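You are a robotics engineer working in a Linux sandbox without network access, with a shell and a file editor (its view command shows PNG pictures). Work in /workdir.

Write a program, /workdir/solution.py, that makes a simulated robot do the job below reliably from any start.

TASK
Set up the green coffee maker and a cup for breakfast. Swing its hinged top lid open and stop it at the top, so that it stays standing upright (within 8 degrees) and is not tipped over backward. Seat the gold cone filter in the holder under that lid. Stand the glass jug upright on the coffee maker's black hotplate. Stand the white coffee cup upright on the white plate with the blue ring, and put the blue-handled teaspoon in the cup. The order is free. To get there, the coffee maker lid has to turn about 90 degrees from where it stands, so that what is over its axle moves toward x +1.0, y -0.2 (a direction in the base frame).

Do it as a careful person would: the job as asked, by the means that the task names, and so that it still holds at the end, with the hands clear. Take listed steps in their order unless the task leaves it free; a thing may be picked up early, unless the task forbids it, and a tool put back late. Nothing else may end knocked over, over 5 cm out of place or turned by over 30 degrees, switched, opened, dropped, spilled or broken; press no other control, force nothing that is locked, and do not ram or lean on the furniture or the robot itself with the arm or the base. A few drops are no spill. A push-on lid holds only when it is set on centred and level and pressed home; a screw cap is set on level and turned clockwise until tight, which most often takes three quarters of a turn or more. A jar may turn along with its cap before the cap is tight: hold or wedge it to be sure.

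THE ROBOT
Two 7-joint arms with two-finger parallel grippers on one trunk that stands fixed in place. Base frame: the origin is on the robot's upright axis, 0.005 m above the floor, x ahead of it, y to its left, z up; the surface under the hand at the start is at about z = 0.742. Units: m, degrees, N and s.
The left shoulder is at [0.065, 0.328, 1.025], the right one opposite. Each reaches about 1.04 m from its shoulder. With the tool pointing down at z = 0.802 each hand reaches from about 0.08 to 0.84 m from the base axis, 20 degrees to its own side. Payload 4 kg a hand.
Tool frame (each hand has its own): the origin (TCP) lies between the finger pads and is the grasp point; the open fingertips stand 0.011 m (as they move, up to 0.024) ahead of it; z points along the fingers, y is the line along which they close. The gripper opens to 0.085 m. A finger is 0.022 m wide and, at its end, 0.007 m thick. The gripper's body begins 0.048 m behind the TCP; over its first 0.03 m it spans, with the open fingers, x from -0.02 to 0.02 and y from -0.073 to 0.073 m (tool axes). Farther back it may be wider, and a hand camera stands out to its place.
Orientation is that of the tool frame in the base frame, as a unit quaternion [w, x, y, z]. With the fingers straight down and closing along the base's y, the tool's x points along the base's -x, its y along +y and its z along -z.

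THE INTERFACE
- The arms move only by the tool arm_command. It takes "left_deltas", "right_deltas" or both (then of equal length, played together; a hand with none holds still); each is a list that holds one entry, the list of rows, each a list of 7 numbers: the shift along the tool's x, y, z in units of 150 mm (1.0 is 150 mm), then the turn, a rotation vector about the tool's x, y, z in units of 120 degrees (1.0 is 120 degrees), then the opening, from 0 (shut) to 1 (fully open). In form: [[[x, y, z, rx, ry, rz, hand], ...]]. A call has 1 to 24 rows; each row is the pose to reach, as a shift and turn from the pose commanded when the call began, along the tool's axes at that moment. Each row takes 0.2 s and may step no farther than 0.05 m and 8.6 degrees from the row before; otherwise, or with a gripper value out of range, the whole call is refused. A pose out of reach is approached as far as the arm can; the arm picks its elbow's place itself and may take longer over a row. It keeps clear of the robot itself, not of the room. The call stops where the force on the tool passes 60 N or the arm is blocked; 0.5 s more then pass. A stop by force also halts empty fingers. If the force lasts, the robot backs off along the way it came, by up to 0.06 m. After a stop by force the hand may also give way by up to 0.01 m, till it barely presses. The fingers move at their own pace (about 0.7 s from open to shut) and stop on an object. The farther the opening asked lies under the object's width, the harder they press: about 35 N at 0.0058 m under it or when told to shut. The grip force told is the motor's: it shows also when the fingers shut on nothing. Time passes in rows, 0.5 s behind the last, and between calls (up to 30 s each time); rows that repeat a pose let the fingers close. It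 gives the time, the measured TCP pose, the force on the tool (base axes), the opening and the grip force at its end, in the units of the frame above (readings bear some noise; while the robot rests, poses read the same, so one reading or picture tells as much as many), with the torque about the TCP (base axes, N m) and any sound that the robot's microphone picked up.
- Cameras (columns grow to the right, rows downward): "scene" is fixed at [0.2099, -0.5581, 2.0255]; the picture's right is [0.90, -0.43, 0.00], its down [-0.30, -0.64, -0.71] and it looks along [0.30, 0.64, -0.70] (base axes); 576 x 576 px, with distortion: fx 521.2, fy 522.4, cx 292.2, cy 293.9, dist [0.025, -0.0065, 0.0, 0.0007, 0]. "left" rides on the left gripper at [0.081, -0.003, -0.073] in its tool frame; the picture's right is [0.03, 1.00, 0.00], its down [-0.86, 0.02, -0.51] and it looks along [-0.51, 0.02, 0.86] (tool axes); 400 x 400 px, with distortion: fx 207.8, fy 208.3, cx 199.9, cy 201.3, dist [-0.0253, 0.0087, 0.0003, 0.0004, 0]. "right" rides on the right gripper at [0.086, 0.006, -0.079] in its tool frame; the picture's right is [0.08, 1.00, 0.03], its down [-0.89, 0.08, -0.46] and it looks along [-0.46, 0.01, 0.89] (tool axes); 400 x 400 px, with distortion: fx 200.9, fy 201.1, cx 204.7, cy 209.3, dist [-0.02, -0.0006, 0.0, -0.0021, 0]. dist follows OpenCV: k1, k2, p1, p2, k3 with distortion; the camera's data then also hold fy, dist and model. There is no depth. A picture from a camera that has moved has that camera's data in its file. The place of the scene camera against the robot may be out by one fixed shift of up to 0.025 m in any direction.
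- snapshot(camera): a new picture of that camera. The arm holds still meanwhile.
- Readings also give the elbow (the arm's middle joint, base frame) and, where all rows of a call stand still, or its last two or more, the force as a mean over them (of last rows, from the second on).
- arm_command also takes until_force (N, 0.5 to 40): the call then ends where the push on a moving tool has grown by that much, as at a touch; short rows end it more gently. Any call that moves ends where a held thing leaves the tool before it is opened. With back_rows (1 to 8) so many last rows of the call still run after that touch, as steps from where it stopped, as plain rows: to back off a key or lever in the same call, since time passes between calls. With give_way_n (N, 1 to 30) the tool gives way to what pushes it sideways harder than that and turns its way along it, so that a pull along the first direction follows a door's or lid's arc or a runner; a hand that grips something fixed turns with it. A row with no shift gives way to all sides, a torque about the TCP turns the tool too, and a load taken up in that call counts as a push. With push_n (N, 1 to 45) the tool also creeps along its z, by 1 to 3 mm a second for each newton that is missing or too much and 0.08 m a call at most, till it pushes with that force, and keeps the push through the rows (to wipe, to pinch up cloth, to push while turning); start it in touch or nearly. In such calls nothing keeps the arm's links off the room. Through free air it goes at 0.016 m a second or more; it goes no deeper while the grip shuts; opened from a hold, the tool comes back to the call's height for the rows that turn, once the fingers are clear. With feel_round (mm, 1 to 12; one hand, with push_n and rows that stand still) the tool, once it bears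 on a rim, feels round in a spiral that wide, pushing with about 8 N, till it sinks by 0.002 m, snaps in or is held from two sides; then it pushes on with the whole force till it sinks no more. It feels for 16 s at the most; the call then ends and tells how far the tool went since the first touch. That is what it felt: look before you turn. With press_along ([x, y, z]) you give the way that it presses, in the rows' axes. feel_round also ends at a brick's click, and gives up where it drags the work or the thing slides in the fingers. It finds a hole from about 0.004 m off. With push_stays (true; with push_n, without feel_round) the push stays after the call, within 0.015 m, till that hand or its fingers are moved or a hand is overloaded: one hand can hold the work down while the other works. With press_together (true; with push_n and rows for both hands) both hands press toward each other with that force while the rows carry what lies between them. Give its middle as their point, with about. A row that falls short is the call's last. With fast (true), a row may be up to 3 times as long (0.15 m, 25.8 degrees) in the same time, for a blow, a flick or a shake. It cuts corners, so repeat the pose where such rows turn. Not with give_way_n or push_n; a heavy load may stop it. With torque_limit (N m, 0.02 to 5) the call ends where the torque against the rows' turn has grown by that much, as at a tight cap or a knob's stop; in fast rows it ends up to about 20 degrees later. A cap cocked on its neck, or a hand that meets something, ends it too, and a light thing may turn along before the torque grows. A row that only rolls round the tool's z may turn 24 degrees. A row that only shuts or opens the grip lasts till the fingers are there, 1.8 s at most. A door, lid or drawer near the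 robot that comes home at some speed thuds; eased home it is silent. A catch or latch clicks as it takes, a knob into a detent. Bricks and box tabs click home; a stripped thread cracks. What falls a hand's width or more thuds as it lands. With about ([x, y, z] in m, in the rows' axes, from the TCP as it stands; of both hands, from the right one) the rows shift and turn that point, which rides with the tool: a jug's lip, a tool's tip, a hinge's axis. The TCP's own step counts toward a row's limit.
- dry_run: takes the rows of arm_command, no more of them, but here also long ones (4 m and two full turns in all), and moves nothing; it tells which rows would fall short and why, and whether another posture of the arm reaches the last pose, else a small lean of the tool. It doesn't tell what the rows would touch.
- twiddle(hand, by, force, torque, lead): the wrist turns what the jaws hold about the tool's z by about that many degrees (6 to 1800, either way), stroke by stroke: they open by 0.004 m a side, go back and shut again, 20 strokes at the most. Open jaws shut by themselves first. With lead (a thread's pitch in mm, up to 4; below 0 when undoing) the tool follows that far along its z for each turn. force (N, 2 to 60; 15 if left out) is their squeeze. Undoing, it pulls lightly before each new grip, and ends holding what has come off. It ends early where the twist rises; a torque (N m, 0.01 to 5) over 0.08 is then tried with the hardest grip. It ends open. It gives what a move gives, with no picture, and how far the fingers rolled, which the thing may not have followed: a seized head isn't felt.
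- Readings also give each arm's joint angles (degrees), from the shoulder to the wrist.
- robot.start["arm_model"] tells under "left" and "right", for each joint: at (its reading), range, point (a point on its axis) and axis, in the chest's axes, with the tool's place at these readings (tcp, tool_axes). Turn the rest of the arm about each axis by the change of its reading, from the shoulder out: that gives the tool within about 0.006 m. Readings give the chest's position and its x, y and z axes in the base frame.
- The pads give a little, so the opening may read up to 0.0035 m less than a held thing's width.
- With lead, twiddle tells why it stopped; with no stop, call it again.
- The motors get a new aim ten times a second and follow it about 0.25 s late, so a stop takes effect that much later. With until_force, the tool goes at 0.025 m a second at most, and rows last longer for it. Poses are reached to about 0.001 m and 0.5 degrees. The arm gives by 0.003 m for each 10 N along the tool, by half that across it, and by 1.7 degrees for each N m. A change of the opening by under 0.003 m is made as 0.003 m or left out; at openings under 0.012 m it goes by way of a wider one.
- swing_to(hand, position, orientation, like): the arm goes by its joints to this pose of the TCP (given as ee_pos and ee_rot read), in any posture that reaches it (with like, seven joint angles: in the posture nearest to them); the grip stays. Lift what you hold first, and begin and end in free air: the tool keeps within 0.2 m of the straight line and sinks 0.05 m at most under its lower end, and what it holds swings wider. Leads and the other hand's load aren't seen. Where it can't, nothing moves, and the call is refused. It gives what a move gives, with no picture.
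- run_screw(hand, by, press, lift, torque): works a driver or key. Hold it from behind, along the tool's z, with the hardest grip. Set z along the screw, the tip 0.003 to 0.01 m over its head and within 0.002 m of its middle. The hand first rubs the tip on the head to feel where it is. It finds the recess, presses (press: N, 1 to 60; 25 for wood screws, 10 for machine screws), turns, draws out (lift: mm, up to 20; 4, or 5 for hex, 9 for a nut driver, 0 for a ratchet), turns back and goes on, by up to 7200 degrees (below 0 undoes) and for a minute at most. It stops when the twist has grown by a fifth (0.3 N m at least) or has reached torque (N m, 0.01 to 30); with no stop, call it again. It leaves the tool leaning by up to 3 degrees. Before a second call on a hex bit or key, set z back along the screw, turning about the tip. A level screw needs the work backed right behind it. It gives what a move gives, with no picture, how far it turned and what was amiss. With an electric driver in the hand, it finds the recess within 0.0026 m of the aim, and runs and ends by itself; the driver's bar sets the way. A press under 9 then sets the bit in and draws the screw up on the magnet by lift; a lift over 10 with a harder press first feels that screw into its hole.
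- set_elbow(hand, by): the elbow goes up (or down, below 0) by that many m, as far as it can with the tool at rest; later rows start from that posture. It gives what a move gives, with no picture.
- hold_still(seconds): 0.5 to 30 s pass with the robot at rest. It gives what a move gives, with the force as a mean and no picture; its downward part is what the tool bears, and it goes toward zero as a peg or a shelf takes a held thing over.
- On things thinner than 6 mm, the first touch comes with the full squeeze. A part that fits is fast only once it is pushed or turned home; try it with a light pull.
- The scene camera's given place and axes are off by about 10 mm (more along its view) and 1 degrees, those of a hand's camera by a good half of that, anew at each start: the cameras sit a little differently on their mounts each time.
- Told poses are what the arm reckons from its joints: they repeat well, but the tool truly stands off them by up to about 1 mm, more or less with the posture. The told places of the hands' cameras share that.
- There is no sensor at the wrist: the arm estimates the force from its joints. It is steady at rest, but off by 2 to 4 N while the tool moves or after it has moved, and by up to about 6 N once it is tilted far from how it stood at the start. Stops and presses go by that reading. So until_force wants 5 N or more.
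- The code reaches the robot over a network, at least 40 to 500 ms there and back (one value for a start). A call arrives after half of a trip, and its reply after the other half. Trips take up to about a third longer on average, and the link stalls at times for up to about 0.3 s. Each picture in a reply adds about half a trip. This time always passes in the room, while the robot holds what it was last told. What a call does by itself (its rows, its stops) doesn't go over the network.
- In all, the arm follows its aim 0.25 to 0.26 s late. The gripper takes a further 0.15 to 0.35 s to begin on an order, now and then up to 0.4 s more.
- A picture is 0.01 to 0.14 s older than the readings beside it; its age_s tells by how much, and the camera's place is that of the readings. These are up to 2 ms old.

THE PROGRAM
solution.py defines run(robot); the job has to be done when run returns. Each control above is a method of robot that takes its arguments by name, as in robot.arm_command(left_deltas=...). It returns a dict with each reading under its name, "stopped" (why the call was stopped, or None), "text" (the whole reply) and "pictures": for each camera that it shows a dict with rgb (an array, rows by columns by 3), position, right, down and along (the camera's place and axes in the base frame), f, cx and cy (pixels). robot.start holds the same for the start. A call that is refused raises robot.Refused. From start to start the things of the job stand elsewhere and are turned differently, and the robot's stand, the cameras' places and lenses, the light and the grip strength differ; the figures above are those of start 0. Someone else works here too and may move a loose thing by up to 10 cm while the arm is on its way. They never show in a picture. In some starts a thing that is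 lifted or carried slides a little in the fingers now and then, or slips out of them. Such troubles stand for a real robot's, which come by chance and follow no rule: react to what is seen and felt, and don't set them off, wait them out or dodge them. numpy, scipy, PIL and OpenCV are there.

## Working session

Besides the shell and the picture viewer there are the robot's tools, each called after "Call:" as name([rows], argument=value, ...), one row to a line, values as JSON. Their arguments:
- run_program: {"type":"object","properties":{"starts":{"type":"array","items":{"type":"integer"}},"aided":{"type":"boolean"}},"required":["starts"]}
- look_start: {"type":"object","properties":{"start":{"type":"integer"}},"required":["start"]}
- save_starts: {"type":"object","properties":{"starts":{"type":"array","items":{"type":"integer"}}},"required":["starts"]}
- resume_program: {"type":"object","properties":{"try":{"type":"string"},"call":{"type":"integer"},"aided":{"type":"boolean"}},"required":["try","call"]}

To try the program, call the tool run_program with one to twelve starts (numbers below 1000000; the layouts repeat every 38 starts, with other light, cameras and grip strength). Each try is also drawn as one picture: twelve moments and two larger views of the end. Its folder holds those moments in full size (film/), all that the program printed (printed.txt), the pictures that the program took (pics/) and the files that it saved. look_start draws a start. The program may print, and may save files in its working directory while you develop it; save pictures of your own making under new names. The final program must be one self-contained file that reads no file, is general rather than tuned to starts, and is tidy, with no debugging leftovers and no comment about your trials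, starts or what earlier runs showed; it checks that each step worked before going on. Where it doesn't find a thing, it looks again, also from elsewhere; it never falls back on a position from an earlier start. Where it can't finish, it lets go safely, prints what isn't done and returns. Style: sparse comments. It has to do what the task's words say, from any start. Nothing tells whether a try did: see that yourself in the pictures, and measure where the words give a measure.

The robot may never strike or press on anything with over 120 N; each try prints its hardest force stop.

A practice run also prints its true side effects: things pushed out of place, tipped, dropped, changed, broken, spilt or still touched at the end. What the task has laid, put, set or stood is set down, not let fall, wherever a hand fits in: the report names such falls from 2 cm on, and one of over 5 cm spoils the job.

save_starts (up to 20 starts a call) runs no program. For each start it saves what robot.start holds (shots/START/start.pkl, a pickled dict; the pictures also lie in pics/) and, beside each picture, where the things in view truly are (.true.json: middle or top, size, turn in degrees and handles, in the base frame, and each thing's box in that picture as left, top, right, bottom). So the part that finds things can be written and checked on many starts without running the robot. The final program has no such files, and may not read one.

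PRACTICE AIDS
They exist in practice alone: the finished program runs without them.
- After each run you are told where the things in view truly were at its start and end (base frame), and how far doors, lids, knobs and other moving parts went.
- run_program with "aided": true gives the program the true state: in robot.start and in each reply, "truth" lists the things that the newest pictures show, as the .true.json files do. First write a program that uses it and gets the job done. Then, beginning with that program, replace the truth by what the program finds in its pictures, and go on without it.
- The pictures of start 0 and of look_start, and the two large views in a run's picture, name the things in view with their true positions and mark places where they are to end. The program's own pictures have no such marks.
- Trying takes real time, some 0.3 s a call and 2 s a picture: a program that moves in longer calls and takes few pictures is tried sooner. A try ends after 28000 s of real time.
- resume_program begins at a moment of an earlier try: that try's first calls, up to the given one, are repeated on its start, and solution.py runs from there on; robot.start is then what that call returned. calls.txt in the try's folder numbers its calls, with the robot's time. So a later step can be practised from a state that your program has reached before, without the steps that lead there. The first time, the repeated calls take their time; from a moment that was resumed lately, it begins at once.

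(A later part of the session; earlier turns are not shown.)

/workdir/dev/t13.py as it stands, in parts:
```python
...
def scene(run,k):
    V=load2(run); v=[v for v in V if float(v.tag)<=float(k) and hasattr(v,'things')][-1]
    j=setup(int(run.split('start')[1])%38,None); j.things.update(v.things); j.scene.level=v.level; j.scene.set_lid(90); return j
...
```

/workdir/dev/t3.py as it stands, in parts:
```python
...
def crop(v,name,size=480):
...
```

View /workdir/dev/ends.png

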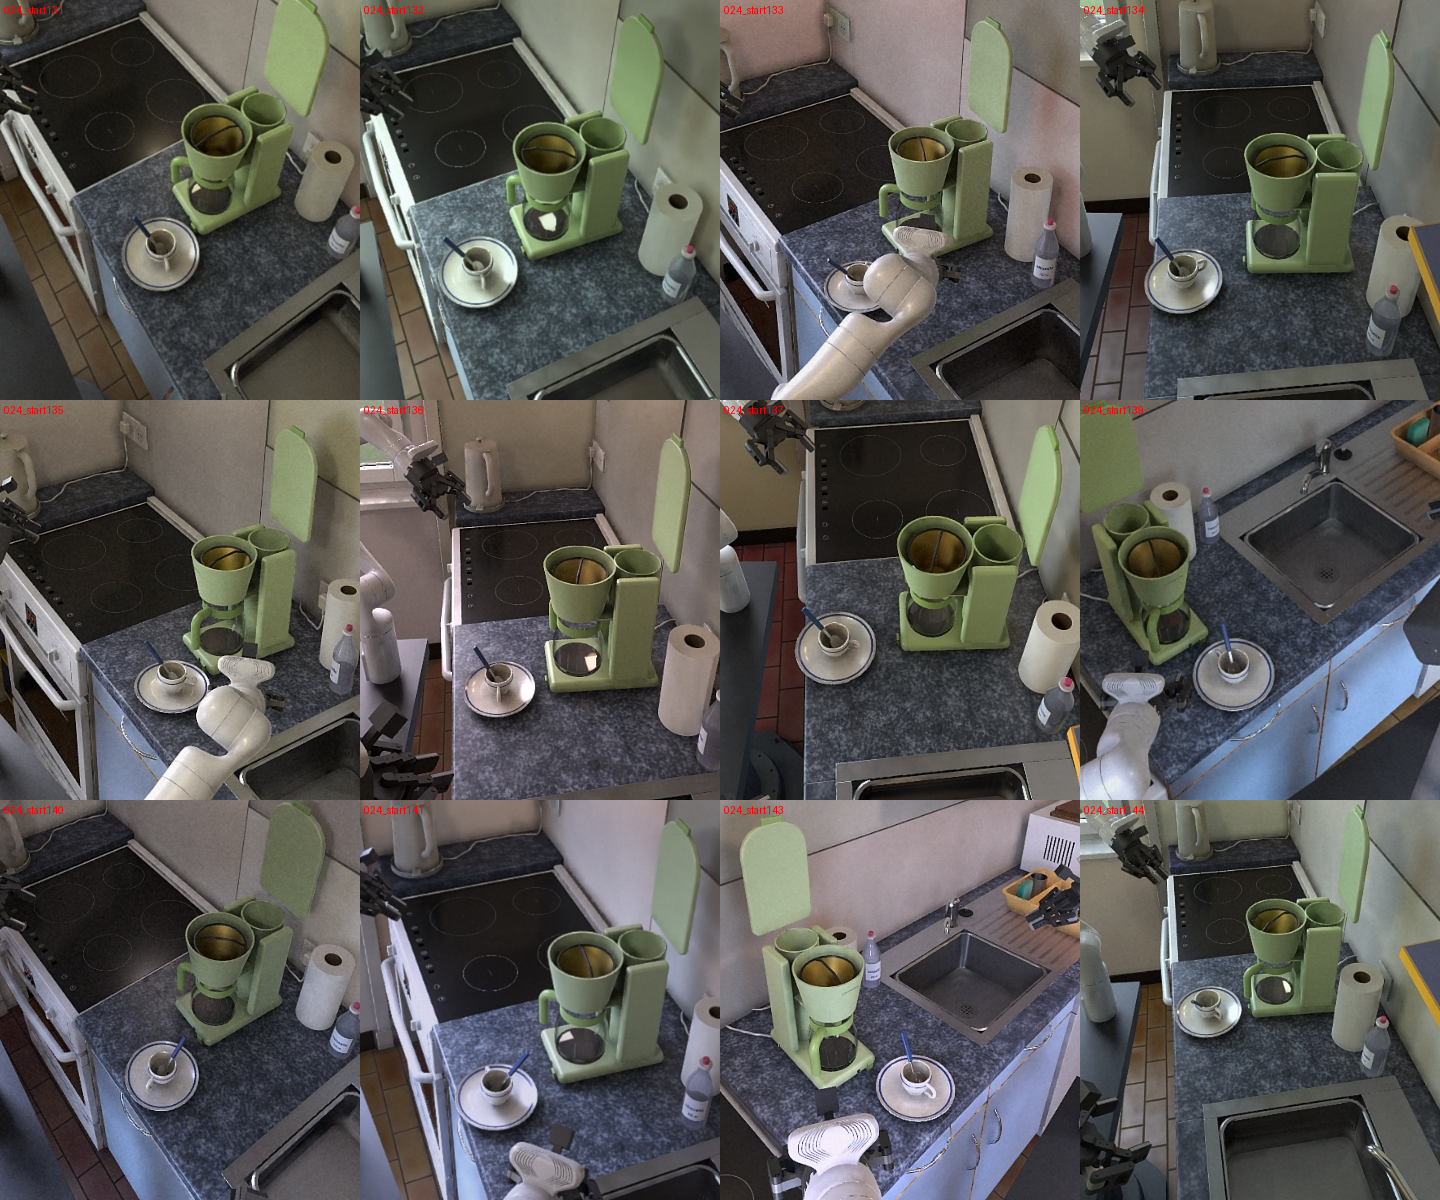

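Call:
run_program(starts=[380000,380039,380079,380119,380159,380199,380239,380279,380319,380374,380414,380454])

```text
start 380000: the program ran to its end; ended at 325 s after 218 calls; force stops 0; side effects: none; picture: runs/025_start380000/film.png
truly, at the start (base frame, m): coffee maker lid middle [0.665, 0.072, 1.208], turned to -0.0 degrees (shut 0.0, open 100.0); coffee filter middle [0.38, -0.137, 0.949], turned 175.0 degrees; coffee jug middle [0.42, 0.251, 0.965], turned 145.0 degrees; coffee maker hotplate top [0.617, 0.08, 0.925], turned -99.0 degrees; coffee cup middle [0.679, -0.098, 0.921], turned 38.0 degrees; side plate middle [0.418, 0.052, 0.905], turned -79.0 degrees; teaspoon middle [0.597, -0.169, 0.899], turned 9.0 degrees; coffee cup1 top [0.668, -0.106, 0.899], turned 38.0 degrees; hob plus key middle [0.394, 0.421, 0.867], slid to -0.0 (shut 0.0, open 0.002); hob minus key middle [0.399, 0.471, 0.867], slid to -0.0 (shut 0.0, open 0.002); small front ring key middle [0.407, 0.56, 0.867], slid to -0.0 (shut 0.0, open 0.002); large back ring key middle [0.413, 0.622, 0.867], slid to -0.0 (shut 0.0, open 0.002); oven temperature dial middle [0.331, 0.463, 0.763], turned to 0.0 degrees (shut 0.0, open 300.0); tap spout middle [0.679, -0.537, 0.988], turned to 0.0 degrees (shut -20.0, open 75.0); coffee maker switch middle [0.53, 0.041, 0.911], turned to -10.0 degrees (shut -10.0, open 10.0); coffee maker middle [0.665, 0.072, 1.048], turned -99.0 degrees
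truly, at the end (base frame, m): coffee maker lid middle [0.796, 0.051, 1.339], turned to 89.6 degrees (shut 0.0, open 100.0); coffee filter middle [0.616, 0.08, 1.141], turned -180.0 degrees; coffee jug middle [0.602, 0.1, 0.995], turned 126.0 degrees; coffee maker hotplate top [0.617, 0.08, 0.925], turned -99.0 degrees; coffee cup middle [0.429, 0.06, 0.929], turned 41.0 degrees; side plate middle [0.418, 0.052, 0.905], turned -79.0 degrees; teaspoon middle [0.405, 0.028, 0.957], turned 58.0 degrees; coffee cup1 top [0.419, 0.052, 0.907], turned 41.0 degrees; hob plus key middle [0.394, 0.421, 0.867], slid to -0.0 (shut 0.0, open 0.002); hob minus key middle [0.399, 0.471, 0.867], slid to -0.0 (shut 0.0, open 0.002); small front ring key middle [0.407, 0.56, 0.867], slid to -0.0 (shut 0.0, open 0.002)
truly, parts that move: coffee maker lid turns from 0 (shut) to 100 (open) degrees: -0 at the start, -0 to 89.6 on the way, 89.6 at the end; hob plus key slides from 0 (shut) to 2 (open) mm: -0 at the start, -0 to -0 on the way, -0 at the end; hob minus key slides from 0 (shut) to 2 (open) mm: -0 at the start, -0 to -0 on the way, -0 at the end; small front ring key slides from 0 (shut) to 2 (open) mm: -0 at the start, -0 to -0 on the way, -0 at the end; large back ring key slides from 0 (shut) to 2 (open) mm: -0 at the start, -0 to -0 on the way, -0 at the end; oven temperature dial turns from 0 (shut) to 300 (open) degrees: 0 at the start, 0 to 0 on the way, 0 at the end; tap spout turns from -20 (shut) to 75 (open) degrees: 0 at the start, 0 to 0 on the way, 0 at the end; coffee maker switch turns from -10 (shut) to 10 (open) degrees: -10 at the start, -10 to -10 on the way, -10 at the end
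cup: the cup has been moved
All done.

start 380039: the program ran to its end; ended at 325 s after 203 calls; force stops 0; side effects: none; picture: runs/025_start380039/film.png
truly, at the start (base frame, m): coffee maker lid middle [0.673, 0.062, 1.223], turned to -0.0 degrees (shut 0.0, open 100.0); coffee filter middle [0.439, -0.177, 0.963], turned -87.0 degrees; coffee jug middle [0.432, 0.242, 0.979], turned -38.0 degrees; coffee maker hotplate top [0.624, 0.071, 0.939], turned -100.0 degrees; coffee cup middle [0.6, -0.096, 0.939], turned 138.0 degrees; side plate middle [0.404, 0.041, 0.921], turned -102.0 degrees; teaspoon middle [0.594, -0.197, 0.914], turned -19.0 degrees; coffee cup1 top [0.611, -0.106, 0.914], turned 138.0 degrees; hob plus key middle [0.407, 0.416, 0.882], slid to -0.0 (shut 0.0, open 0.002); hob minus key middle [0.413, 0.466, 0.882], slid to -0.0 (shut 0.0, open 0.002); small front ring key middle [0.422, 0.554, 0.882], slid to -0.0 (shut 0.0, open 0.002); oven temperature dial middle [0.344, 0.459, 0.778], turned to 0.0 degrees (shut 0.0, open 300.0); large back ring key middle [0.429, 0.616, 0.882], slid to -0.0 (shut 0.0, open 0.002); tap spout middle [0.677, -0.546, 1.002], turned to 0.0 degrees (shut -20.0, open 75.0); coffee maker switch middle [0.536, 0.033, 0.925], turned to -10.0 degrees (shut -10.0, open 10.0); small back ring key middle [0.435, 0.677, 0.882], slid to -0.0 (shut 0.0, open 0.002)
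truly, at the end (base frame, m): coffee maker lid middle [0.803, 0.039, 1.353], turned to 89.8 degrees (shut 0.0, open 100.0); coffee filter middle [0.622, 0.071, 1.155], turned -45.0 degrees; coffee jug middle [0.609, 0.091, 1.009], turned 126.0 degrees; coffee maker hotplate top [0.624, 0.071, 0.939], turned -100.0 degrees; coffee cup middle [0.394, 0.052, 0.948], turned 138.0 degrees; side plate middle [0.404, 0.041, 0.921], turned -102.0 degrees; teaspoon middle [0.383, 0.065, 0.98], turned -56.0 degrees; coffee cup1 top [0.405, 0.042, 0.923], turned 138.0 degrees; hob plus key middle [0.407, 0.416, 0.882], slid to -0.0 (shut 0.0, open 0.002); hob minus key middle [0.413, 0.466, 0.882], slid to -0.0 (shut 0.0, open 0.002)
truly, parts that move: coffee maker lid turns from 0 (shut) to 100 (open) degrees: -0 at the start, -0 to 89.8 on the way, 89.8 at the end; hob plus key slides from 0 (shut) to 2 (open) mm: -0 at the start, -0 to -0 on the way, -0 at the end; hob minus key slides from 0 (shut) to 2 (open) mm: -0 at the start, -0 to -0 on the way, -0 at the end; small front ring key slides from 0 (shut) to 2 (open) mm: -0 at the start, -0 to -0 on the way, -0 at the end; oven temperature dial turns from 0 (shut) to 300 (open) degrees: 0 at the start, 0 to 0 on the way, 0 at the end; large back ring key slides from 0 (shut) to 2 (open) mm: -0 at the start, -0 to -0 on the way, -0 at the end; tap spout turns from -20 (shut) to 75 (open) degrees: 0 at the start, 0 to 0 on the way, 0 at the end; coffee maker switch turns from -10 (shut) to 10 (open) degrees: -10 at the start, -10 to -10 on the way, -10 at the end
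All done.

start 380079: the program ran to its end; ended at 363 s after 239 calls; force stops 0; side effects: none; picture: runs/025_start380079/film.png
truly, at the start (base frame, m): coffee maker lid middle [0.71, 0.128, 1.211], turned to -0.0 degrees (shut 0.0, open 100.0); coffee filter middle [0.454, -0.135, 0.952], turned -86.0 degrees; filter holder top [0.657, 0.131, 1.09], turned -93.0 degrees; coffee jug middle [0.426, 0.259, 0.968], turned 18.0 degrees; coffee maker hotplate top [0.661, 0.13, 0.928], turned -93.0 degrees; coffee cup middle [0.673, -0.113, 0.927], turned -75.0 degrees; side plate middle [0.452, 0.071, 0.909], turned -97.0 degrees; teaspoon middle [0.773, -0.112, 0.902], turned -70.0 degrees; coffee cup1 top [0.669, -0.099, 0.902], turned -75.0 degrees; hob plus key middle [0.405, 0.448, 0.87], slid to -0.0 (shut 0.0, open 0.002); hob minus key middle [0.404, 0.498, 0.87], slid to -0.0 (shut 0.0, open 0.002); small front ring key middle [0.403, 0.587, 0.87], slid to -0.0 (shut 0.0, open 0.002); coffee maker switch middle [0.578, 0.083, 0.914], turned to -10.0 degrees (shut -10.0, open 10.0); oven temperature dial middle [0.337, 0.483, 0.766], turned to 0.0 degrees (shut 0.0, open 300.0); large back ring key middle [0.402, 0.649, 0.87], slid to -0.0 (shut 0.0, open 0.002); coffee maker middle [0.709, 0.127, 1.051], turned -93.0 degrees
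truly, at the end (base frame, m): coffee maker lid middle [0.842, 0.12, 1.342], turned to 89.7 degrees (shut 0.0, open 100.0); coffee filter middle [0.661, 0.13, 1.144], turned -45.0 degrees; filter holder top [0.657, 0.131, 1.09], turned -93.0 degrees; coffee jug middle [0.644, 0.148, 0.998], turned 133.0 degrees; coffee maker hotplate top [0.661, 0.13, 0.928], turned -93.0 degrees; coffee cup middle [0.456, 0.058, 0.936], turned -74.0 degrees; side plate middle [0.452, 0.071, 0.909], turned -97.0 degrees; teaspoon middle [0.43, 0.093, 0.966], turned -56.0 degrees; coffee cup1 top [0.452, 0.072, 0.911], turned -74.0 degrees; hob plus key middle [0.405, 0.448, 0.87], slid to -0.0 (shut 0.0, open 0.002); hob minus key middle [0.404, 0.498, 0.87], slid to -0.0 (shut 0.0, open 0.002)
truly, parts that move: coffee maker lid turns from 0 (shut) to 100 (open) degrees: -0 at the start, -0 to 89.7 on the way, 89.7 at the end; hob plus key slides from 0 (shut) to 2 (open) mm: -0 at the start, -0 to -0 on the way, -0 at the end; hob minus key slides from 0 (shut) to 2 (open) mm: -0 at the start, -0 to -0 on the way, -0 at the end; small front ring key slides from 0 (shut) to 2 (open) mm: -0 at the start, -0 to -0 on the way, -0 at the end; coffee maker switch turns from -10 (shut) to 10 (open) degrees: -10 at the start, -10 to -10 on the way, -10 at the end; oven temperature dial turns from 0 (shut) to 300 (open) degrees: 0 at the start, 0 to 0 on the way, 0 at the end; large back ring key slides from 0 (shut) to 2 (open) mm: -0 at the start, -0 to -0 on the way, -0 at the end; tap spout turns from -20 (shut) to 75 (open) degrees: 0 at the start, 0 to 0 on the way, 0 at the end
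cup: the cup has been moved
All done.

start 380119: the program ran to its end; ended at 329 s after 217 calls; force stops 0; side effects: none; picture: runs/025_start380119/film.png
truly, at the start (base frame, m): coffee maker lid middle [0.701, 0.181, 1.205], turned to -0.0 degrees (shut 0.0, open 100.0); coffee filter middle [0.447, -0.069, 0.946], turned -62.0 degrees; coffee jug middle [0.434, 0.284, 0.962], turned 12.0 degrees; coffee maker hotplate top [0.652, 0.18, 0.922], turned -90.0 degrees; coffee cup middle [0.711, 0.022, 0.918], turned -7.0 degrees; side plate middle [0.45, 0.092, 0.902], turned -73.0 degrees; teaspoon middle [0.612, -0.029, 0.896], turned 111.0 degrees; coffee cup1 top [0.698, 0.024, 0.896], turned -7.0 degrees; hob plus key middle [0.376, 0.48, 0.864], slid to -0.0 (shut 0.0, open 0.002); hob minus key middle [0.372, 0.53, 0.864], slid to -0.0 (shut 0.0, open 0.002); coffee maker switch middle [0.572, 0.128, 0.908], turned to -10.0 degrees (shut -10.0, open 10.0); small front ring key middle [0.366, 0.619, 0.864], slid to -0.0 (shut 0.0, open 0.002); coffee maker middle [0.701, 0.18, 1.045], turned -90.0 degrees; oven temperature dial middle [0.306, 0.511, 0.76], turned to 0.0 degrees (shut 0.0, open 300.0); large back ring key middle [0.361, 0.681, 0.864], slid to -0.0 (shut 0.0, open 0.002)
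truly, at the end (base frame, m): coffee maker lid middle [0.834, 0.181, 1.336], turned to 89.8 degrees (shut 0.0, open 100.0); coffee filter middle [0.65, 0.178, 1.138], turned -29.0 degrees; coffee jug middle [0.637, 0.2, 0.992], turned 121.0 degrees; coffee maker hotplate top [0.652, 0.18, 0.922], turned -90.0 degrees; coffee cup middle [0.459, 0.089, 0.926], turned -7.0 degrees; side plate middle [0.45, 0.092, 0.902], turned -73.0 degrees; teaspoon middle [0.453, 0.064, 0.953], turned 105.0 degrees; coffee cup1 top [0.447, 0.09, 0.904], turned -7.0 degrees; hob plus key middle [0.376, 0.48, 0.864], slid to -0.0 (shut 0.0, open 0.002); hob minus key middle [0.372, 0.53, 0.864], slid to -0.0 (shut 0.0, open 0.002)
truly, parts that move: coffee maker lid turns from 0 (shut) to 100 (open) degrees: -0 at the start, -0 to 89.8 on the way, 89.8 at the end; hob plus key slides from 0 (shut) to 2 (open) mm: -0 at the start, -0 to -0 on the way, -0 at the end; hob minus key slides from 0 (shut) to 2 (open) mm: -0 at the start, -0 to -0 on the way, -0 at the end; coffee maker switch turns from -10 (shut) to 10 (open) degrees: -10 at the start, -10 to -10 on the way, -10 at the end; small front ring key slides from 0 (shut) to 2 (open) mm: -0 at the start, -0 to -0 on the way, -0 at the end; oven temperature dial turns from 0 (shut) to 300 (open) degrees: 0 at the start, 0 to 0 on the way, 0 at the end; large back ring key slides from 0 (shut) to 2 (open) mm: -0 at the start, -0 to -0 on the way, -0 at the end; tap spout turns from -20 (shut) to 75 (open) degrees: 0 at the start, 0 to 0 on the way, 0 at the end
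spoon: the spoon has been moved
All done.

start 380159: the program ran to its end; ended at 434 s after 308 calls; force stops 0; side effects: none; picture: runs/025_start380159/film.png
truly, at the start (base frame, m): coffee maker lid middle [0.658, 0.061, 1.223], turned to -0.0 degrees (shut 0.0, open 100.0); coffee filter middle [0.434, -0.178, 0.963], turned -77.0 degrees; coffee jug middle [0.375, 0.183, 0.979], turned -177.0 degrees; coffee maker hotplate top [0.609, 0.063, 0.939], turned -92.0 degrees; coffee cup middle [0.688, -0.11, 0.939], turned -12.0 degrees; side plate middle [0.399, -0.004, 0.921], turned -75.0 degrees; teaspoon middle [0.549, -0.179, 0.915], turned 100.0 degrees; coffee cup1 top [0.674, -0.107, 0.914], turned -12.0 degrees; hob plus key middle [0.348, 0.376, 0.881], slid to -0.0 (shut 0.0, open 0.002); hob minus key middle [0.346, 0.426, 0.881], slid to -0.0 (shut 0.0, open 0.002); small front ring key middle [0.344, 0.515, 0.881], slid to -0.0 (shut 0.0, open 0.002); large back ring key middle [0.342, 0.577, 0.881], slid to -0.0 (shut 0.0, open 0.002); oven temperature dial middle [0.279, 0.41, 0.777], turned to 0.0 degrees (shut 0.0, open 300.0); small back ring key middle [0.34, 0.639, 0.881], slid to -0.0 (shut 0.0, open 0.002); washing-up liquid cap middle [0.762, -0.212, 1.092], turned -53.0 degrees; coffee maker switch middle [0.527, 0.014, 0.925], turned to -10.0 degrees (shut -10.0, open 10.0)
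truly, at the end (base frame, m): coffee maker lid middle [0.791, 0.055, 1.353], turned to 89.7 degrees (shut 0.0, open 100.0); coffee filter middle [0.61, 0.063, 1.155], turned -44.0 degrees; coffee jug middle [0.597, 0.086, 1.009], turned 118.0 degrees; coffee maker hotplate top [0.609, 0.063, 0.939], turned -92.0 degrees; coffee cup middle [0.414, -0.008, 0.948], turned -14.0 degrees; side plate middle [0.399, -0.004, 0.921], turned -75.0 degrees; teaspoon middle [0.417, -0.033, 0.981], turned 117.0 degrees; coffee cup1 top [0.4, -0.004, 0.923], turned -14.0 degrees; hob plus key middle [0.348, 0.376, 0.881], slid to -0.0 (shut 0.0, open 0.002); hob minus key middle [0.346, 0.426, 0.881], slid to -0.0 (shut 0.0, open 0.002); small front ring key middle [0.344, 0.515, 0.881], slid to -0.0 (shut 0.0, open 0.002); large back ring key middle [0.342, 0.577, 0.881], slid to -0.0 (shut 0.0, open 0.002)
truly, parts that move: coffee maker lid turns from 0 (shut) to 100 (open) degrees: -0 at the start, -0 to 89.7 on the way, 89.7 at the end; hob plus key slides from 0 (shut) to 2 (open) mm: -0 at the start, -0 to -0 on the way, -0 at the end; hob minus key slides from 0 (shut) to 2 (open) mm: -0 at the start, -0 to -0 on the way, -0 at the end; small front ring key slides from 0 (shut) to 2 (open) mm: -0 at the start, -0 to -0 on the way, -0 at the end; large back ring key slides from 0 (shut) to 2 (open) mm: -0 at the start, -0 to -0 on the way, -0 at the end; oven temperature dial turns from 0 (shut) to 300 (open) degrees: 0 at the start, 0 to 0 on the way, 0 at the end; small back ring key slides from 0 (shut) to 2 (open) mm: -0 at the start, -0 to -0 on the way, -0 at the end; coffee maker switch turns from -10 (shut) to 10 (open) degrees: -10 at the start, -10 to -10 on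 the way, -10 at the end
jug: the jug has been moved
filter: it has slipped out of the fingers
cup: it has slipped out of the fingers
All done.

start 380199: the program ran to its end; ended at 326 s after 204 calls; force stops 0; side effects: none; picture: runs/025_start380199/film.png
truly, at the start (base frame, m): coffee maker lid middle [0.669, 0.104, 1.22], turned to -0.0 degrees (shut 0.0, open 100.0); coffee filter middle [0.434, -0.117, 0.961], turned -102.0 degrees; coffee jug middle [0.427, 0.244, 0.976], turned 14.0 degrees; coffee cup middle [0.678, -0.051, 0.934], turned 102.0 degrees; side plate middle [0.414, 0.063, 0.917], turned -100.0 degrees; teaspoon middle [0.629, -0.18, 0.911], turned -170.0 degrees; coffee cup1 top [0.68, -0.064, 0.911], turned 102.0 degrees; hob plus key middle [0.359, 0.42, 0.879], slid to -0.0 (shut 0.0, open 0.002); hob minus key middle [0.358, 0.47, 0.879], slid to -0.0 (shut 0.0, open 0.002); small front ring key middle [0.356, 0.559, 0.879], slid to -0.0 (shut 0.0, open 0.002); large back ring key middle [0.355, 0.621, 0.879], slid to -0.0 (shut 0.0, open 0.002); coffee maker switch middle [0.537, 0.058, 0.922], turned to -10.0 degrees (shut -10.0, open 10.0); oven temperature dial middle [0.291, 0.455, 0.775], turned to 0.0 degrees (shut 0.0, open 300.0); coffee maker middle [0.668, 0.104, 1.059], turned -93.0 degrees; small back ring key middle [0.353, 0.683, 0.879], slid to -0.0 (shut 0.0, open 0.002); washing-up liquid cap middle [0.759, -0.149, 1.089], turned -120.0 degrees
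truly, at the end (base frame, m): coffee maker lid middle [0.801, 0.098, 1.351], turned to 89.6 degrees (shut 0.0, open 100.0); coffee filter middle [0.619, 0.107, 1.153], turned -105.0 degrees; coffee jug middle [0.604, 0.125, 1.006], turned 133.0 degrees; coffee maker hotplate top [0.62, 0.106, 0.937], turned -93.0 degrees; coffee cup middle [0.419, 0.076, 0.942], turned 72.0 degrees; side plate middle [0.414, 0.063, 0.917], turned -100.0 degrees; teaspoon middle [0.443, 0.069, 0.971], turned -161.0 degrees; coffee cup1 top [0.415, 0.063, 0.919], turned 72.0 degrees; hob plus key middle [0.359, 0.42, 0.879], slid to -0.0 (shut 0.0, open 0.002); hob minus key middle [0.358, 0.47, 0.879], slid to -0.0 (shut 0.0, open 0.002); small front ring key middle [0.356, 0.559, 0.879], slid to -0.0 (shut 0.0, open 0.002)
truly, parts that move: coffee maker lid turns from 0 (shut) to 100 (open) degrees: -0 at the start, -0 to 89.6 on the way, 89.6 at the end; hob plus key slides from 0 (shut) to 2 (open) mm: -0 at the start, -0 to -0 on the way, -0 at the end; hob minus key slides from 0 (shut) to 2 (open) mm: -0 at the start, -0 to -0 on the way, -0 at the end; small front ring key slides from 0 (shut) to 2 (open) mm: -0 at the start, -0 to -0 on the way, -0 at the end; large back ring key slides from 0 (shut) to 2 (open) mm: -0 at the start, -0 to -0 on the way, -0 at the end; coffee maker switch turns from -10 (shut) to 10 (open) degrees: -10 at the start, -10 to -10 on the way, -10 at the end; oven temperature dial turns from 0 (shut) to 300 (open) degrees: 0 at the start, 0 to 0 on the way, 0 at the end; small back ring key slides from 0 (shut) to 2 (open) mm: -0 at the start, -0 to -0 on the way, -0 at the end
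All done.

start 380239: the program ran to its end; ended at 349 s after 207 calls; force stops 0; side effects: none; picture: runs/025_start380239/film.png
truly, at the start (base frame, m): coffee maker lid middle [0.678, 0.021, 1.214], turned to -0.0 degrees (shut 0.0, open 100.0); coffee filter middle [0.396, -0.201, 0.955], turned 9.0 degrees; coffee jug middle [0.442, 0.163, 0.971], turned 10.0 degrees; coffee maker hotplate top [0.629, 0.027, 0.931], turned -98.0 degrees; coffee cup middle [0.595, -0.231, 0.929], turned -80.0 degrees; side plate middle [0.428, -0.031, 0.912], turned -110.0 degrees; teaspoon middle [0.703, -0.163, 0.905], turned -130.0 degrees; coffee cup1 top [0.592, -0.217, 0.905], turned -80.0 degrees; hob plus key middle [0.398, 0.363, 0.873], slid to -0.0 (shut 0.0, open 0.002); hob minus key middle [0.401, 0.413, 0.873], slid to -0.0 (shut 0.0, open 0.002); small front ring key middle [0.407, 0.502, 0.873], slid to -0.0 (shut 0.0, open 0.002); large back ring key middle [0.411, 0.564, 0.873], slid to -0.0 (shut 0.0, open 0.002); oven temperature dial middle [0.333, 0.404, 0.769], turned to 0.0 degrees (shut 0.0, open 300.0); small back ring key middle [0.415, 0.626, 0.873], slid to -0.0 (shut 0.0, open 0.002); washing-up liquid cap middle [0.767, -0.247, 1.083], turned -106.0 degrees; coffee maker switch middle [0.543, -0.013, 0.917], turned to -10.0 degrees (shut -10.0, open 10.0)
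truly, at the end (base frame, m): coffee maker lid middle [0.809, 0.003, 1.345], turned to 89.6 degrees (shut 0.0, open 100.0); coffee filter middle [0.627, 0.027, 1.147], turned -15.0 degrees; coffee jug middle [0.618, 0.049, 1.001], turned 113.0 degrees; coffee maker hotplate top [0.629, 0.027, 0.931], turned -98.0 degrees; coffee cup middle [0.43, -0.045, 0.937], turned -80.0 degrees; side plate middle [0.428, -0.031, 0.912], turned -110.0 degrees; teaspoon middle [0.437, -0.004, 0.966], turned -98.0 degrees; coffee cup1 top [0.428, -0.032, 0.914], turned -80.0 degrees; hob plus key middle [0.398, 0.363, 0.873], slid to -0.0 (shut 0.0, open 0.002); hob minus key middle [0.401, 0.413, 0.873], slid to -0.0 (shut 0.0, open 0.002); small front ring key middle [0.407, 0.502, 0.873], slid to -0.0 (shut 0.0, open 0.002)
truly, parts that move: coffee maker lid turns from 0 (shut) to 100 (open) degrees: -0 at the start, -0 to 89.6 on the way, 89.6 at the end; hob plus key slides from 0 (shut) to 2 (open) mm: -0 at the start, -0 to -0 on the way, -0 at the end; hob minus key slides from 0 (shut) to 2 (open) mm: -0 at the start, -0 to -0 on the way, -0 at the end; small front ring key slides from 0 (shut) to 2 (open) mm: -0 at the start, -0 to -0 on the way, -0 at the end; large back ring key slides from 0 (shut) to 2 (open) mm: -0 at the start, -0 to -0 on the way, -0 at the end; oven temperature dial turns from 0 (shut) to 300 (open) degrees: 0 at the start, 0 to 0 on the way, 0 at the end; small back ring key slides from 0 (shut) to 2 (open) mm: -0 at the start, -0 to -0 on the way, -0 at the end; coffee maker switch turns from -10 (shut) to 10 (open) degrees: -10 at the start, -10 to -10 on the way, -10 at the end
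All done.

start 380279: the program ran to its end; ended at 453 s after 295 calls; force stops 0; side effects: none; picture: runs/025_start380279/film.png
truly, at the start (base frame, m): coffee maker lid middle [0.662, 0.059, 1.218], turned to -0.0 degrees (shut 0.0, open 100.0); coffee filter middle [0.393, -0.144, 0.958], turned -98.0 degrees; coffee jug middle [0.443, 0.199, 0.974], turned -7.0 degrees; coffee maker hotplate top [0.613, 0.067, 0.934], turned -100.0 degrees; coffee cup middle [0.581, -0.118, 0.934], turned -15.0 degrees; side plate middle [0.395, 0.031, 0.916], turned -83.0 degrees; teaspoon middle [0.556, -0.201, 0.909], turned 7.0 degrees; coffee cup1 top [0.567, -0.114, 0.909], turned -15.0 degrees; hob plus key middle [0.393, 0.41, 0.876], slid to -0.0 (shut 0.0, open 0.002); hob minus key middle [0.398, 0.459, 0.876], slid to -0.0 (shut 0.0, open 0.002); small front ring key middle [0.406, 0.548, 0.876], slid to -0.0 (shut 0.0, open 0.002); large back ring key middle [0.412, 0.61, 0.876], slid to -0.0 (shut 0.0, open 0.002); oven temperature dial middle [0.329, 0.452, 0.772], turned to 0.0 degrees (shut 0.0, open 300.0); tap spout middle [0.672, -0.55, 0.997], turned to 0.0 degrees (shut -20.0, open 75.0); coffee maker switch middle [0.526, 0.028, 0.92], turned to -10.0 degrees (shut -10.0, open 10.0); coffee maker middle [0.662, 0.058, 1.057], turned -100.0 degrees
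truly, at the end (base frame, m): coffee maker lid middle [0.793, 0.037, 1.348], turned to 89.8 degrees (shut 0.0, open 100.0); coffee filter middle [0.615, 0.068, 1.15], turned -135.0 degrees; coffee jug middle [0.598, 0.085, 1.004], turned 126.0 degrees; coffee maker hotplate top [0.614, 0.066, 0.934], turned -100.0 degrees; coffee cup middle [0.409, 0.027, 0.943], turned -16.0 degrees; side plate middle [0.395, 0.031, 0.916], turned -83.0 degrees; teaspoon middle [0.367, 0.046, 0.975], turned -34.0 degrees; coffee cup1 top [0.394, 0.031, 0.918], turned -16.0 degrees; hob plus key middle [0.393, 0.41, 0.876], slid to -0.0 (shut 0.0, open 0.002); hob minus key middle [0.398, 0.459, 0.876], slid to -0.0 (shut 0.0, open 0.002)
truly, parts that move: coffee maker lid turns from 0 (shut) to 100 (open) degrees: -0 at the start, -0 to 89.8 on the way, 89.8 at the end; hob plus key slides from 0 (shut) to 2 (open) mm: -0 at the start, -0 to -0 on the way, -0 at the end; hob minus key slides from 0 (shut) to 2 (open) mm: -0 at the start, -0 to -0 on the way, -0 at the end; small front ring key slides from 0 (shut) to 2 (open) mm: -0 at the start, -0 to -0 on the way, -0 at the end; large back ring key slides from 0 (shut) to 2 (open) mm: -0 at the start, -0 to -0 on the way, -0 at the end; oven temperature dial turns from 0 (shut) to 300 (open) degrees: 0 at the start, 0 to 0 on the way, 0 at the end; tap spout turns from -20 (shut) to 75 (open) degrees: 0 at the start, 0 to 0 on the way, 0 at the end; coffee maker switch turns from -10 (shut) to 10 (open) degrees: -10 at the start, -10 to -10 on the way, -10 at the end
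jug: the jug has been moved
jug: it does not go into its place
spoon: it has slipped out of the fingers
All done.

start 380319: the program ran to its end; ended at 553 s after 357 calls; force stops 0; side effects: none; picture: runs/025_start380319/film.png
truly, at the start (base frame, m): coffee maker lid middle [0.675, 0.019, 1.213], turned to -0.0 degrees (shut 0.0, open 100.0); coffee filter middle [0.429, -0.193, 0.954], turned 71.0 degrees; coffee jug middle [0.448, 0.17, 0.969], turned -2.0 degrees; coffee maker hotplate top [0.626, 0.027, 0.93], turned -99.0 degrees; coffee cup middle [0.612, -0.132, 0.926], turned -85.0 degrees; side plate middle [0.398, -0.012, 0.91], turned 178.0 degrees; teaspoon middle [0.653, -0.222, 0.903], turned 12.0 degrees; coffee cup1 top [0.611, -0.119, 0.903], turned -85.0 degrees; hob plus key middle [0.406, 0.37, 0.872], slid to -0.0 (shut 0.0, open 0.002); hob minus key middle [0.41, 0.42, 0.872], slid to -0.0 (shut 0.0, open 0.002); small front ring key middle [0.419, 0.508, 0.872], slid to -0.0 (shut 0.0, open 0.002); large back ring key middle [0.425, 0.57, 0.872], slid to -0.0 (shut 0.0, open 0.002); oven temperature dial middle [0.342, 0.412, 0.768], turned to 0.0 degrees (shut 0.0, open 300.0); small back ring key middle [0.431, 0.632, 0.872], slid to -0.0 (shut 0.0, open 0.002); coffee maker switch middle [0.539, -0.011, 0.915], turned to -10.0 degrees (shut -10.0, open 10.0); tap spout middle [0.686, -0.589, 0.992], turned to 0.0 degrees (shut -20.0, open 75.0)
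truly, at the end (base frame, m): coffee maker lid middle [0.805, -0.003, 1.343], turned to 89.6 degrees (shut 0.0, open 100.0); coffee filter middle [0.626, 0.027, 1.146], turned 45.0 degrees; coffee jug middle [0.611, 0.048, 0.999], turned 125.0 degrees; coffee maker hotplate top [0.626, 0.027, 0.93], turned -99.0 degrees; coffee cup middle [0.413, -0.012, 0.934], turned 2.0 degrees; side plate middle [0.399, -0.012, 0.91], turned 177.0 degrees; teaspoon middle [0.376, 0.001, 0.962], turned -28.0 degrees; coffee cup1 top [0.4, -0.012, 0.911], turned 2.0 degrees; hob plus key middle [0.406, 0.37, 0.872], slid to -0.0 (shut 0.0, open 0.002); hob minus key middle [0.41, 0.42, 0.872], slid to -0.0 (shut 0.0, open 0.002)
truly, parts that move: coffee maker lid turns from 0 (shut) to 100 (open) degrees: -0 at the start, -0 to 89.6 on the way, 89.6 at the end; hob plus key slides from 0 (shut) to 2 (open) mm: -0 at the start, -0 to -0 on the way, -0 at the end; hob minus key slides from 0 (shut) to 2 (open) mm: -0 at the start, -0 to -0 on the way, -0 at the end; small front ring key slides from 0 (shut) to 2 (open) mm: -0 at the start, -0 to -0 on the way, -0 at the end; large back ring key slides from 0 (shut) to 2 (open) mm: -0 at the start, -0 to -0 on the way, -0 at the end; oven temperature dial turns from 0 (shut) to 300 (open) degrees: 0 at the start, 0 to 0 on the way, 0 at the end; small back ring key slides from 0 (shut) to 2 (open) mm: -0 at the start, -0 to -0 on the way, -0 at the end; coffee maker switch turns from -10 (shut) to 10 (open) degrees: -10 at the start, -10 to -10 on the way, -10 at the end
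cup: it is no longer as it was
cup: it has slipped out of the fingers
cup: the cup is not made out
cup: the cup has been moved
cup: it is no longer as it was
All done.

start 380374: the program ran to its end; ended at 323 s after 187 calls; force stops 0; side effects: none; picture: runs/025_start380374/film.png
truly, at the start (base frame, m): coffee maker lid middle [0.693, 0.096, 1.214], turned to -0.0 degrees (shut 0.0, open 100.0); coffee filter middle [0.465, -0.146, 0.954], turned -91.0 degrees; coffee jug middle [0.451, 0.221, 0.97], turned -111.0 degrees; coffee maker hotplate top [0.644, 0.098, 0.93], turned -93.0 degrees; coffee cup middle [0.73, -0.063, 0.929], turned 85.0 degrees; side plate middle [0.443, 0.024, 0.911], turned -79.0 degrees; teaspoon middle [0.616, -0.087, 0.904], turned -47.0 degrees; hob plus key middle [0.384, 0.412, 0.872], slid to -0.0 (shut 0.0, open 0.002); hob minus key middle [0.383, 0.462, 0.872], slid to -0.0 (shut 0.0, open 0.002); small front ring key middle [0.38, 0.551, 0.872], slid to -0.0 (shut 0.0, open 0.002); large back ring key middle [0.379, 0.613, 0.872], slid to -0.0 (shut 0.0, open 0.002); oven temperature dial middle [0.315, 0.446, 0.768], turned to 0.0 degrees (shut 0.0, open 300.0); coffee maker switch middle [0.562, 0.05, 0.916], turned to -10.0 degrees (shut -10.0, open 10.0); coffee maker middle [0.693, 0.096, 1.053], turned -93.0 degrees; washing-up liquid cap middle [0.785, -0.172, 1.082], turned -49.0 degrees
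truly, at the end (base frame, m): coffee maker lid middle [0.826, 0.09, 1.344], turned to 89.9 degrees (shut 0.0, open 100.0); coffee filter middle [0.64, 0.099, 1.146], turned -45.0 degrees; coffee jug middle [0.62, 0.092, 1.0], turned -167.0 degrees; coffee maker hotplate top [0.644, 0.098, 0.93], turned -93.0 degrees; coffee cup middle [0.445, 0.038, 0.938], turned 87.0 degrees; side plate middle [0.443, 0.024, 0.911], turned -79.0 degrees; teaspoon middle [0.423, 0.045, 0.968], turned -39.0 degrees; coffee cup1 top [0.445, 0.023, 0.913], turned 87.0 degrees; hob plus key middle [0.384, 0.412, 0.872], slid to -0.0 (shut 0.0, open 0.002); hob minus key middle [0.383, 0.462, 0.872], slid to -0.0 (shut 0.0, open 0.002); small front ring key middle [0.38, 0.551, 0.872], slid to -0.0 (shut 0.0, open 0.002)
truly, parts that move: coffee maker lid turns from 0 (shut) to 100 (open) degrees: -0 at the start, -0 to 89.9 on the way, 89.9 at the end; hob plus key slides from 0 (shut) to 2 (open) mm: -0 at the start, -0 to -0 on the way, -0 at the end; hob minus key slides from 0 (shut) to 2 (open) mm: -0 at the start, -0 to -0 on the way, -0 at the end; small front ring key slides from 0 (shut) to 2 (open) mm: -0 at the start, -0 to -0 on the way, -0 at the end; large back ring key slides from 0 (shut) to 2 (open) mm: -0 at the start, -0 to -0 on the way, -0 at the end; oven temperature dial turns from 0 (shut) to 300 (open) degrees: 0 at the start, 0 to 0 on the way, 0 at the end; coffee maker switch turns from -10 (shut) to 10 (open) degrees: -10 at the start, -10 to -10 on the way, -10 at the end; tap spout turns from -20 (shut) to 75 (open) degrees: 0 at the start, 0 to 0 on the way, 0 at the end
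cup: no free way for the left arm
cup: no free way for the left arm
cup: no free way for the left arm
cup: no free way for the left arm
All done.

start 380414: the program ran to its end; ended at 450 s after 225 calls; force stops 0; side effects: none; picture: runs/025_start380414/film.png
truly, at the start (base frame, m): coffee maker lid middle [0.657, -0.001, 1.216], turned to -0.0 degrees (shut 0.0, open 100.0); coffee filter middle [0.418, -0.209, 0.957], turned 177.0 degrees; coffee jug middle [0.438, 0.146, 0.972], turned -14.0 degrees; coffee maker hotplate top [0.608, 0.006, 0.933], turned -99.0 degrees; coffee cup middle [0.629, -0.151, 0.932], turned -47.0 degrees; side plate middle [0.399, -0.032, 0.914], turned -100.0 degrees; teaspoon middle [0.617, -0.249, 0.907], turned -3.0 degrees; coffee cup1 top [0.619, -0.141, 0.907], turned -47.0 degrees; hob plus key middle [0.384, 0.347, 0.875], slid to -0.0 (shut 0.0, open 0.002); hob minus key middle [0.388, 0.397, 0.875], slid to -0.0 (shut 0.0, open 0.002); small front ring key middle [0.396, 0.485, 0.875], slid to -0.0 (shut 0.0, open 0.002); large back ring key middle [0.401, 0.547, 0.875], slid to -0.0 (shut 0.0, open 0.002); oven temperature dial middle [0.32, 0.389, 0.771], turned to 0.0 degrees (shut 0.0, open 300.0); small back ring key middle [0.406, 0.609, 0.875], slid to -0.0 (shut 0.0, open 0.002); coffee maker switch middle [0.521, -0.033, 0.918], turned to -10.0 degrees (shut -10.0, open 10.0); washing-up liquid cap middle [0.774, -0.287, 1.085], turned -95.0 degrees
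truly, at the end (base frame, m): coffee maker lid middle [0.787, -0.021, 1.346], turned to 89.5 degrees (shut 0.0, open 100.0); coffee filter middle [0.608, 0.008, 1.149], turned -180.0 degrees; coffee jug middle [0.594, 0.028, 1.002], turned 126.0 degrees; coffee maker hotplate top [0.608, 0.006, 0.933], turned -99.0 degrees; coffee cup middle [0.408, -0.043, 0.941], turned -49.0 degrees; side plate middle [0.399, -0.032, 0.914], turned -100.0 degrees; teaspoon middle [0.372, -0.016, 0.972], turned -31.0 degrees; coffee cup1 top [0.399, -0.032, 0.916], turned -49.0 degrees; hob plus key middle [0.384, 0.347, 0.875], slid to -0.0 (shut 0.0, open 0.002); hob minus key middle [0.388, 0.397, 0.875], slid to -0.0 (shut 0.0, open 0.002)
truly, parts that move: coffee maker lid turns from 0 (shut) to 100 (open) degrees: -0 at the start, -0 to 89.5 on the way, 89.5 at the end; hob plus key slides from 0 (shut) to 2 (open) mm: -0 at the start, -0 to -0 on the way, -0 at the end; hob minus key slides from 0 (shut) to 2 (open) mm: -0 at the start, -0 to -0 on the way, -0 at the end; small front ring key slides from 0 (shut) to 2 (open) mm: -0 at the start, -0 to -0 on the way, -0 at the end; large back ring key slides from 0 (shut) to 2 (open) mm: -0 at the start, -0 to -0 on the way, -0 at the end; oven temperature dial turns from 0 (shut) to 300 (open) degrees: 0 at the start, 0 to 0 on the way, 0 at the end; small back ring key slides from 0 (shut) to 2 (open) mm: -0 at the start, -0 to -0 on the way, -0 at the end; coffee maker switch turns from -10 (shut) to 10 (open) degrees: -10 at the start, -10 to -10 on the way, -10 at the end
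jug: the jug has been moved
All done.

start 380454: the program ran to its end; ended at 386 s after 201 calls; force stops 0; side effects: none; picture: runs/025_start380454/film.png
truly, at the start (base frame, m): coffee maker lid middle [0.644, 0.088, 1.216], turned to -0.0 degrees (shut 0.0, open 100.0); coffee filter middle [0.371, -0.144, 0.956], turned 81.0 degrees; coffee jug middle [0.4, 0.253, 0.972], turned -11.0 degrees; coffee maker hotplate top [0.595, 0.096, 0.932], turned -99.0 degrees; coffee cup middle [0.606, -0.068, 0.928], turned 69.0 degrees; side plate middle [0.383, 0.072, 0.912], turned -78.0 degrees; teaspoon middle [0.577, -0.177, 0.906], turned -173.0 degrees; coffee cup1 top [0.602, -0.08, 0.906], turned 69.0 degrees; hob plus key middle [0.373, 0.437, 0.875], slid to -0.0 (shut 0.0, open 0.002); hob minus key middle [0.377, 0.487, 0.875], slid to -0.0 (shut 0.0, open 0.002); small front ring key middle [0.385, 0.576, 0.875], slid to -0.0 (shut 0.0, open 0.002); tap spout middle [0.659, -0.521, 0.995], turned to 0.0 degrees (shut -20.0, open 75.0); coffee maker switch middle [0.508, 0.057, 0.918], turned to -10.0 degrees (shut -10.0, open 10.0); oven temperature dial middle [0.309, 0.479, 0.77], turned to 0.0 degrees (shut 0.0, open 300.0); large back ring key middle [0.391, 0.637, 0.875], slid to -0.0 (shut 0.0, open 0.002); coffee maker middle [0.644, 0.088, 1.055], turned -99.0 degrees
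truly, at the end (base frame, m): coffee maker lid middle [0.775, 0.067, 1.346], turned to 89.7 degrees (shut 0.0, open 100.0); coffee filter middle [0.595, 0.096, 1.148], turned 45.0 degrees; coffee jug middle [0.58, 0.116, 1.002], turned 127.0 degrees; coffee maker hotplate top [0.595, 0.096, 0.932], turned -99.0 degrees; coffee cup middle [0.388, 0.082, 0.936], turned 68.0 degrees; side plate middle [0.383, 0.072, 0.912], turned -78.0 degrees; teaspoon middle [0.409, 0.079, 0.963], turned -166.0 degrees; coffee cup1 top [0.383, 0.07, 0.914], turned 68.0 degrees; hob plus key middle [0.373, 0.437, 0.875], slid to -0.0 (shut 0.0, open 0.002); hob minus key middle [0.377, 0.487, 0.875], slid to -0.0 (shut 0.0, open 0.002); tap spout middle [0.659, -0.521, 0.995], turned to 0.0 degrees (shut -20.0, open 75.0)
truly, parts that move: coffee maker lid turns from 0 (shut) to 100 (open) degrees: -0 at the start, -0 to 89.7 on the way, 89.7 at the end; hob plus key slides from 0 (shut) to 2 (open) mm: -0 at the start, -0 to -0 on the way, -0 at the end; hob minus key slides from 0 (shut) to 2 (open) mm: -0 at the start, -0 to -0 on the way, -0 at the end; small front ring key slides from 0 (shut) to 2 (open) mm: -0 at the start, -0 to -0 on the way, -0 at the end; tap spout turns from -20 (shut) to 75 (open) degrees: 0 at the start, 0 to 0 on the way, 0 at the end; coffee maker switch turns from -10 (shut) to 10 (open) degrees: -10 at the start, -10 to -10 on the way, -10 at the end; oven temperature dial turns from 0 (shut) to 300 (open) degrees: 0 at the start, 0 to 0 on the way, 0 at the end; large back ring key slides from 0 (shut) to 2 (open) mm: -0 at the start, -0 to -0 on the way, -0 at the end
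jug: it has slipped out of the fingers
All done.
```

```bash
cd /workdir && python - <<'E'
import glob
from PIL import Image, ImageDraw
fs=sorted(glob.glob('runs/024_start141/pics/*scene.png'))[:4]
W=Image.new('RGB',(4*360,360))
for i,f in enumerate(fs):
    im=Image.open(f).convert('RGB').crop((100,176,460,536)); ImageDraw.Draw(im).text((4,4),f.split('/')[-1],fill='red'); W.paste(im,(i*360,0))
W.save('dev/a.png')
E
```

```text
(no output)
```

View /workdir/dev/a.png

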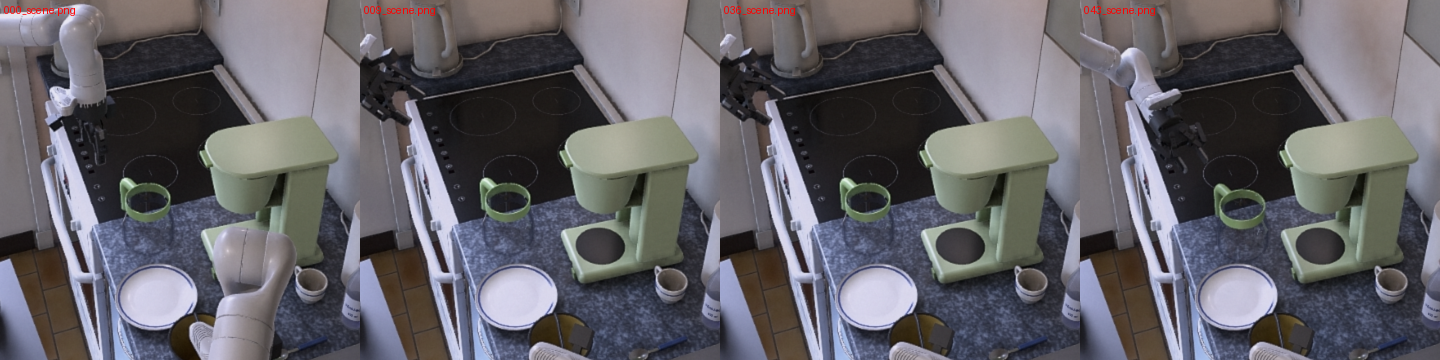

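```bash
cd /workdir && ls runs/025_start380319/pics | grep png | tr '\n' ' ' | cut -c1-2500; echo; sed -n '150,175p' runs/025_start380319/calls.txt | cut -c1-140
```

```text
000_left.png 000_right.png 000_scene.png 007_left.png 008_right.png 009_scene.png 012_left.png 014_left.png 018_right.png 024_right.png 027_right.png 036_left.png 037_right.png 038_scene.png 040_left.png 041_right.png 042_scene.png 044_left.png 045_right.png 046_scene.png 053_left.png 054_right.png 055_scene.png 063_left.png 064_right.png 065_scene.png 070_left.png 071_right.png 072_scene.png 074_left.png 075_right.png 076_scene.png 078_left.png 079_right.png 080_scene.png 087_left.png 088_right.png 089_scene.png 101_left.png 102_right.png 103_scene.png 120_left.png 121_right.png 122_scene.png 126_left.png 127_right.png 128_scene.png 130_left.png 131_right.png 132_scene.png 134_left.png 135_right.png 136_scene.png 141_left.png 142_right.png 144_scene.png 154_left.png 155_right.png 156_scene.png 160_left.png 161_right.png 162_scene.png 166_left.png 167_right.png 168_scene.png 173_left.png 174_right.png 175_scene.png 177_left.png 178_right.png 179_scene.png 181_left.png 182_right.png 183_scene.png 192_left.png 193_right.png 194_scene.png 197_left.png 199_left.png 204_right.png 208_right.png 211_right.png 214_right.png 218_left.png 219_right.png 220_scene.png 223_left.png 225_left.png 230_right.png 232_right.png 235_right.png 238_right.png 242_left.png 243_right.png 244_scene.png 245_left.png 246_right.png 247_scene.png 254_left.png 256_right.png 257_scene.png 262_left.png 263_right.png 264_scene.png 269_left.png 270_right.png 271_scene.png 273_left.png 274_right.png 275_scene.png 280_left.png 281_right.png 282_scene.png 288_left.png 289_right.png 290_scene.png 292_left.png 293_right.png 294_scene.png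 296_left.png 297_right.png 298_scene.png 304_left.png 305_right.png 306_scene.png 314_left.png 315_right.png 316_scene.png 322_left.png 323_right.png 324_scene.png 326_left.png 327_right.png 328_scene.png 330_left.png 331_right.png 332_scene.png 337_left.png 338_right.png 339_scene.png 349_left.png 350_right.png 351_scene.png 355_left.png 356_right.png 357_scene.png 359_left.png 360_right.png 361_scene.png 364_left.png 365_right.png 366_scene.png 371_left.png 372_right.png 373_scene.png 382_left.png 383_right.png 384_scene.png 

150 251.1 s swing_to
151 253.0 s swing_to
152 253.2 s snapshot
153 253.3 s snapshot
154 253.5 s snapshot
155 256.9 s arm_command
156 257.0 s snapshot
157 257.2 s snapshot
158 257.4 s snapshot
159 260.1 s arm_command
160 260.2 s snapshot
161 260.4 s snapshot
162 260.6 s snapshot
163 263.4 s arm_command
164 264.4 s arm_command
165 266.3 s arm_command
166 268.9 s arm_command
167 270.6 s arm_command
168 273.0 s swing_to
169 275.5 s swing_to
170 275.6 s snapshot
171 275.8 s snapshot
172 276.0 s snapshot
173 280.5 s swing_to
174 283.0 s swing_to
175 283.1 s snapshot
```

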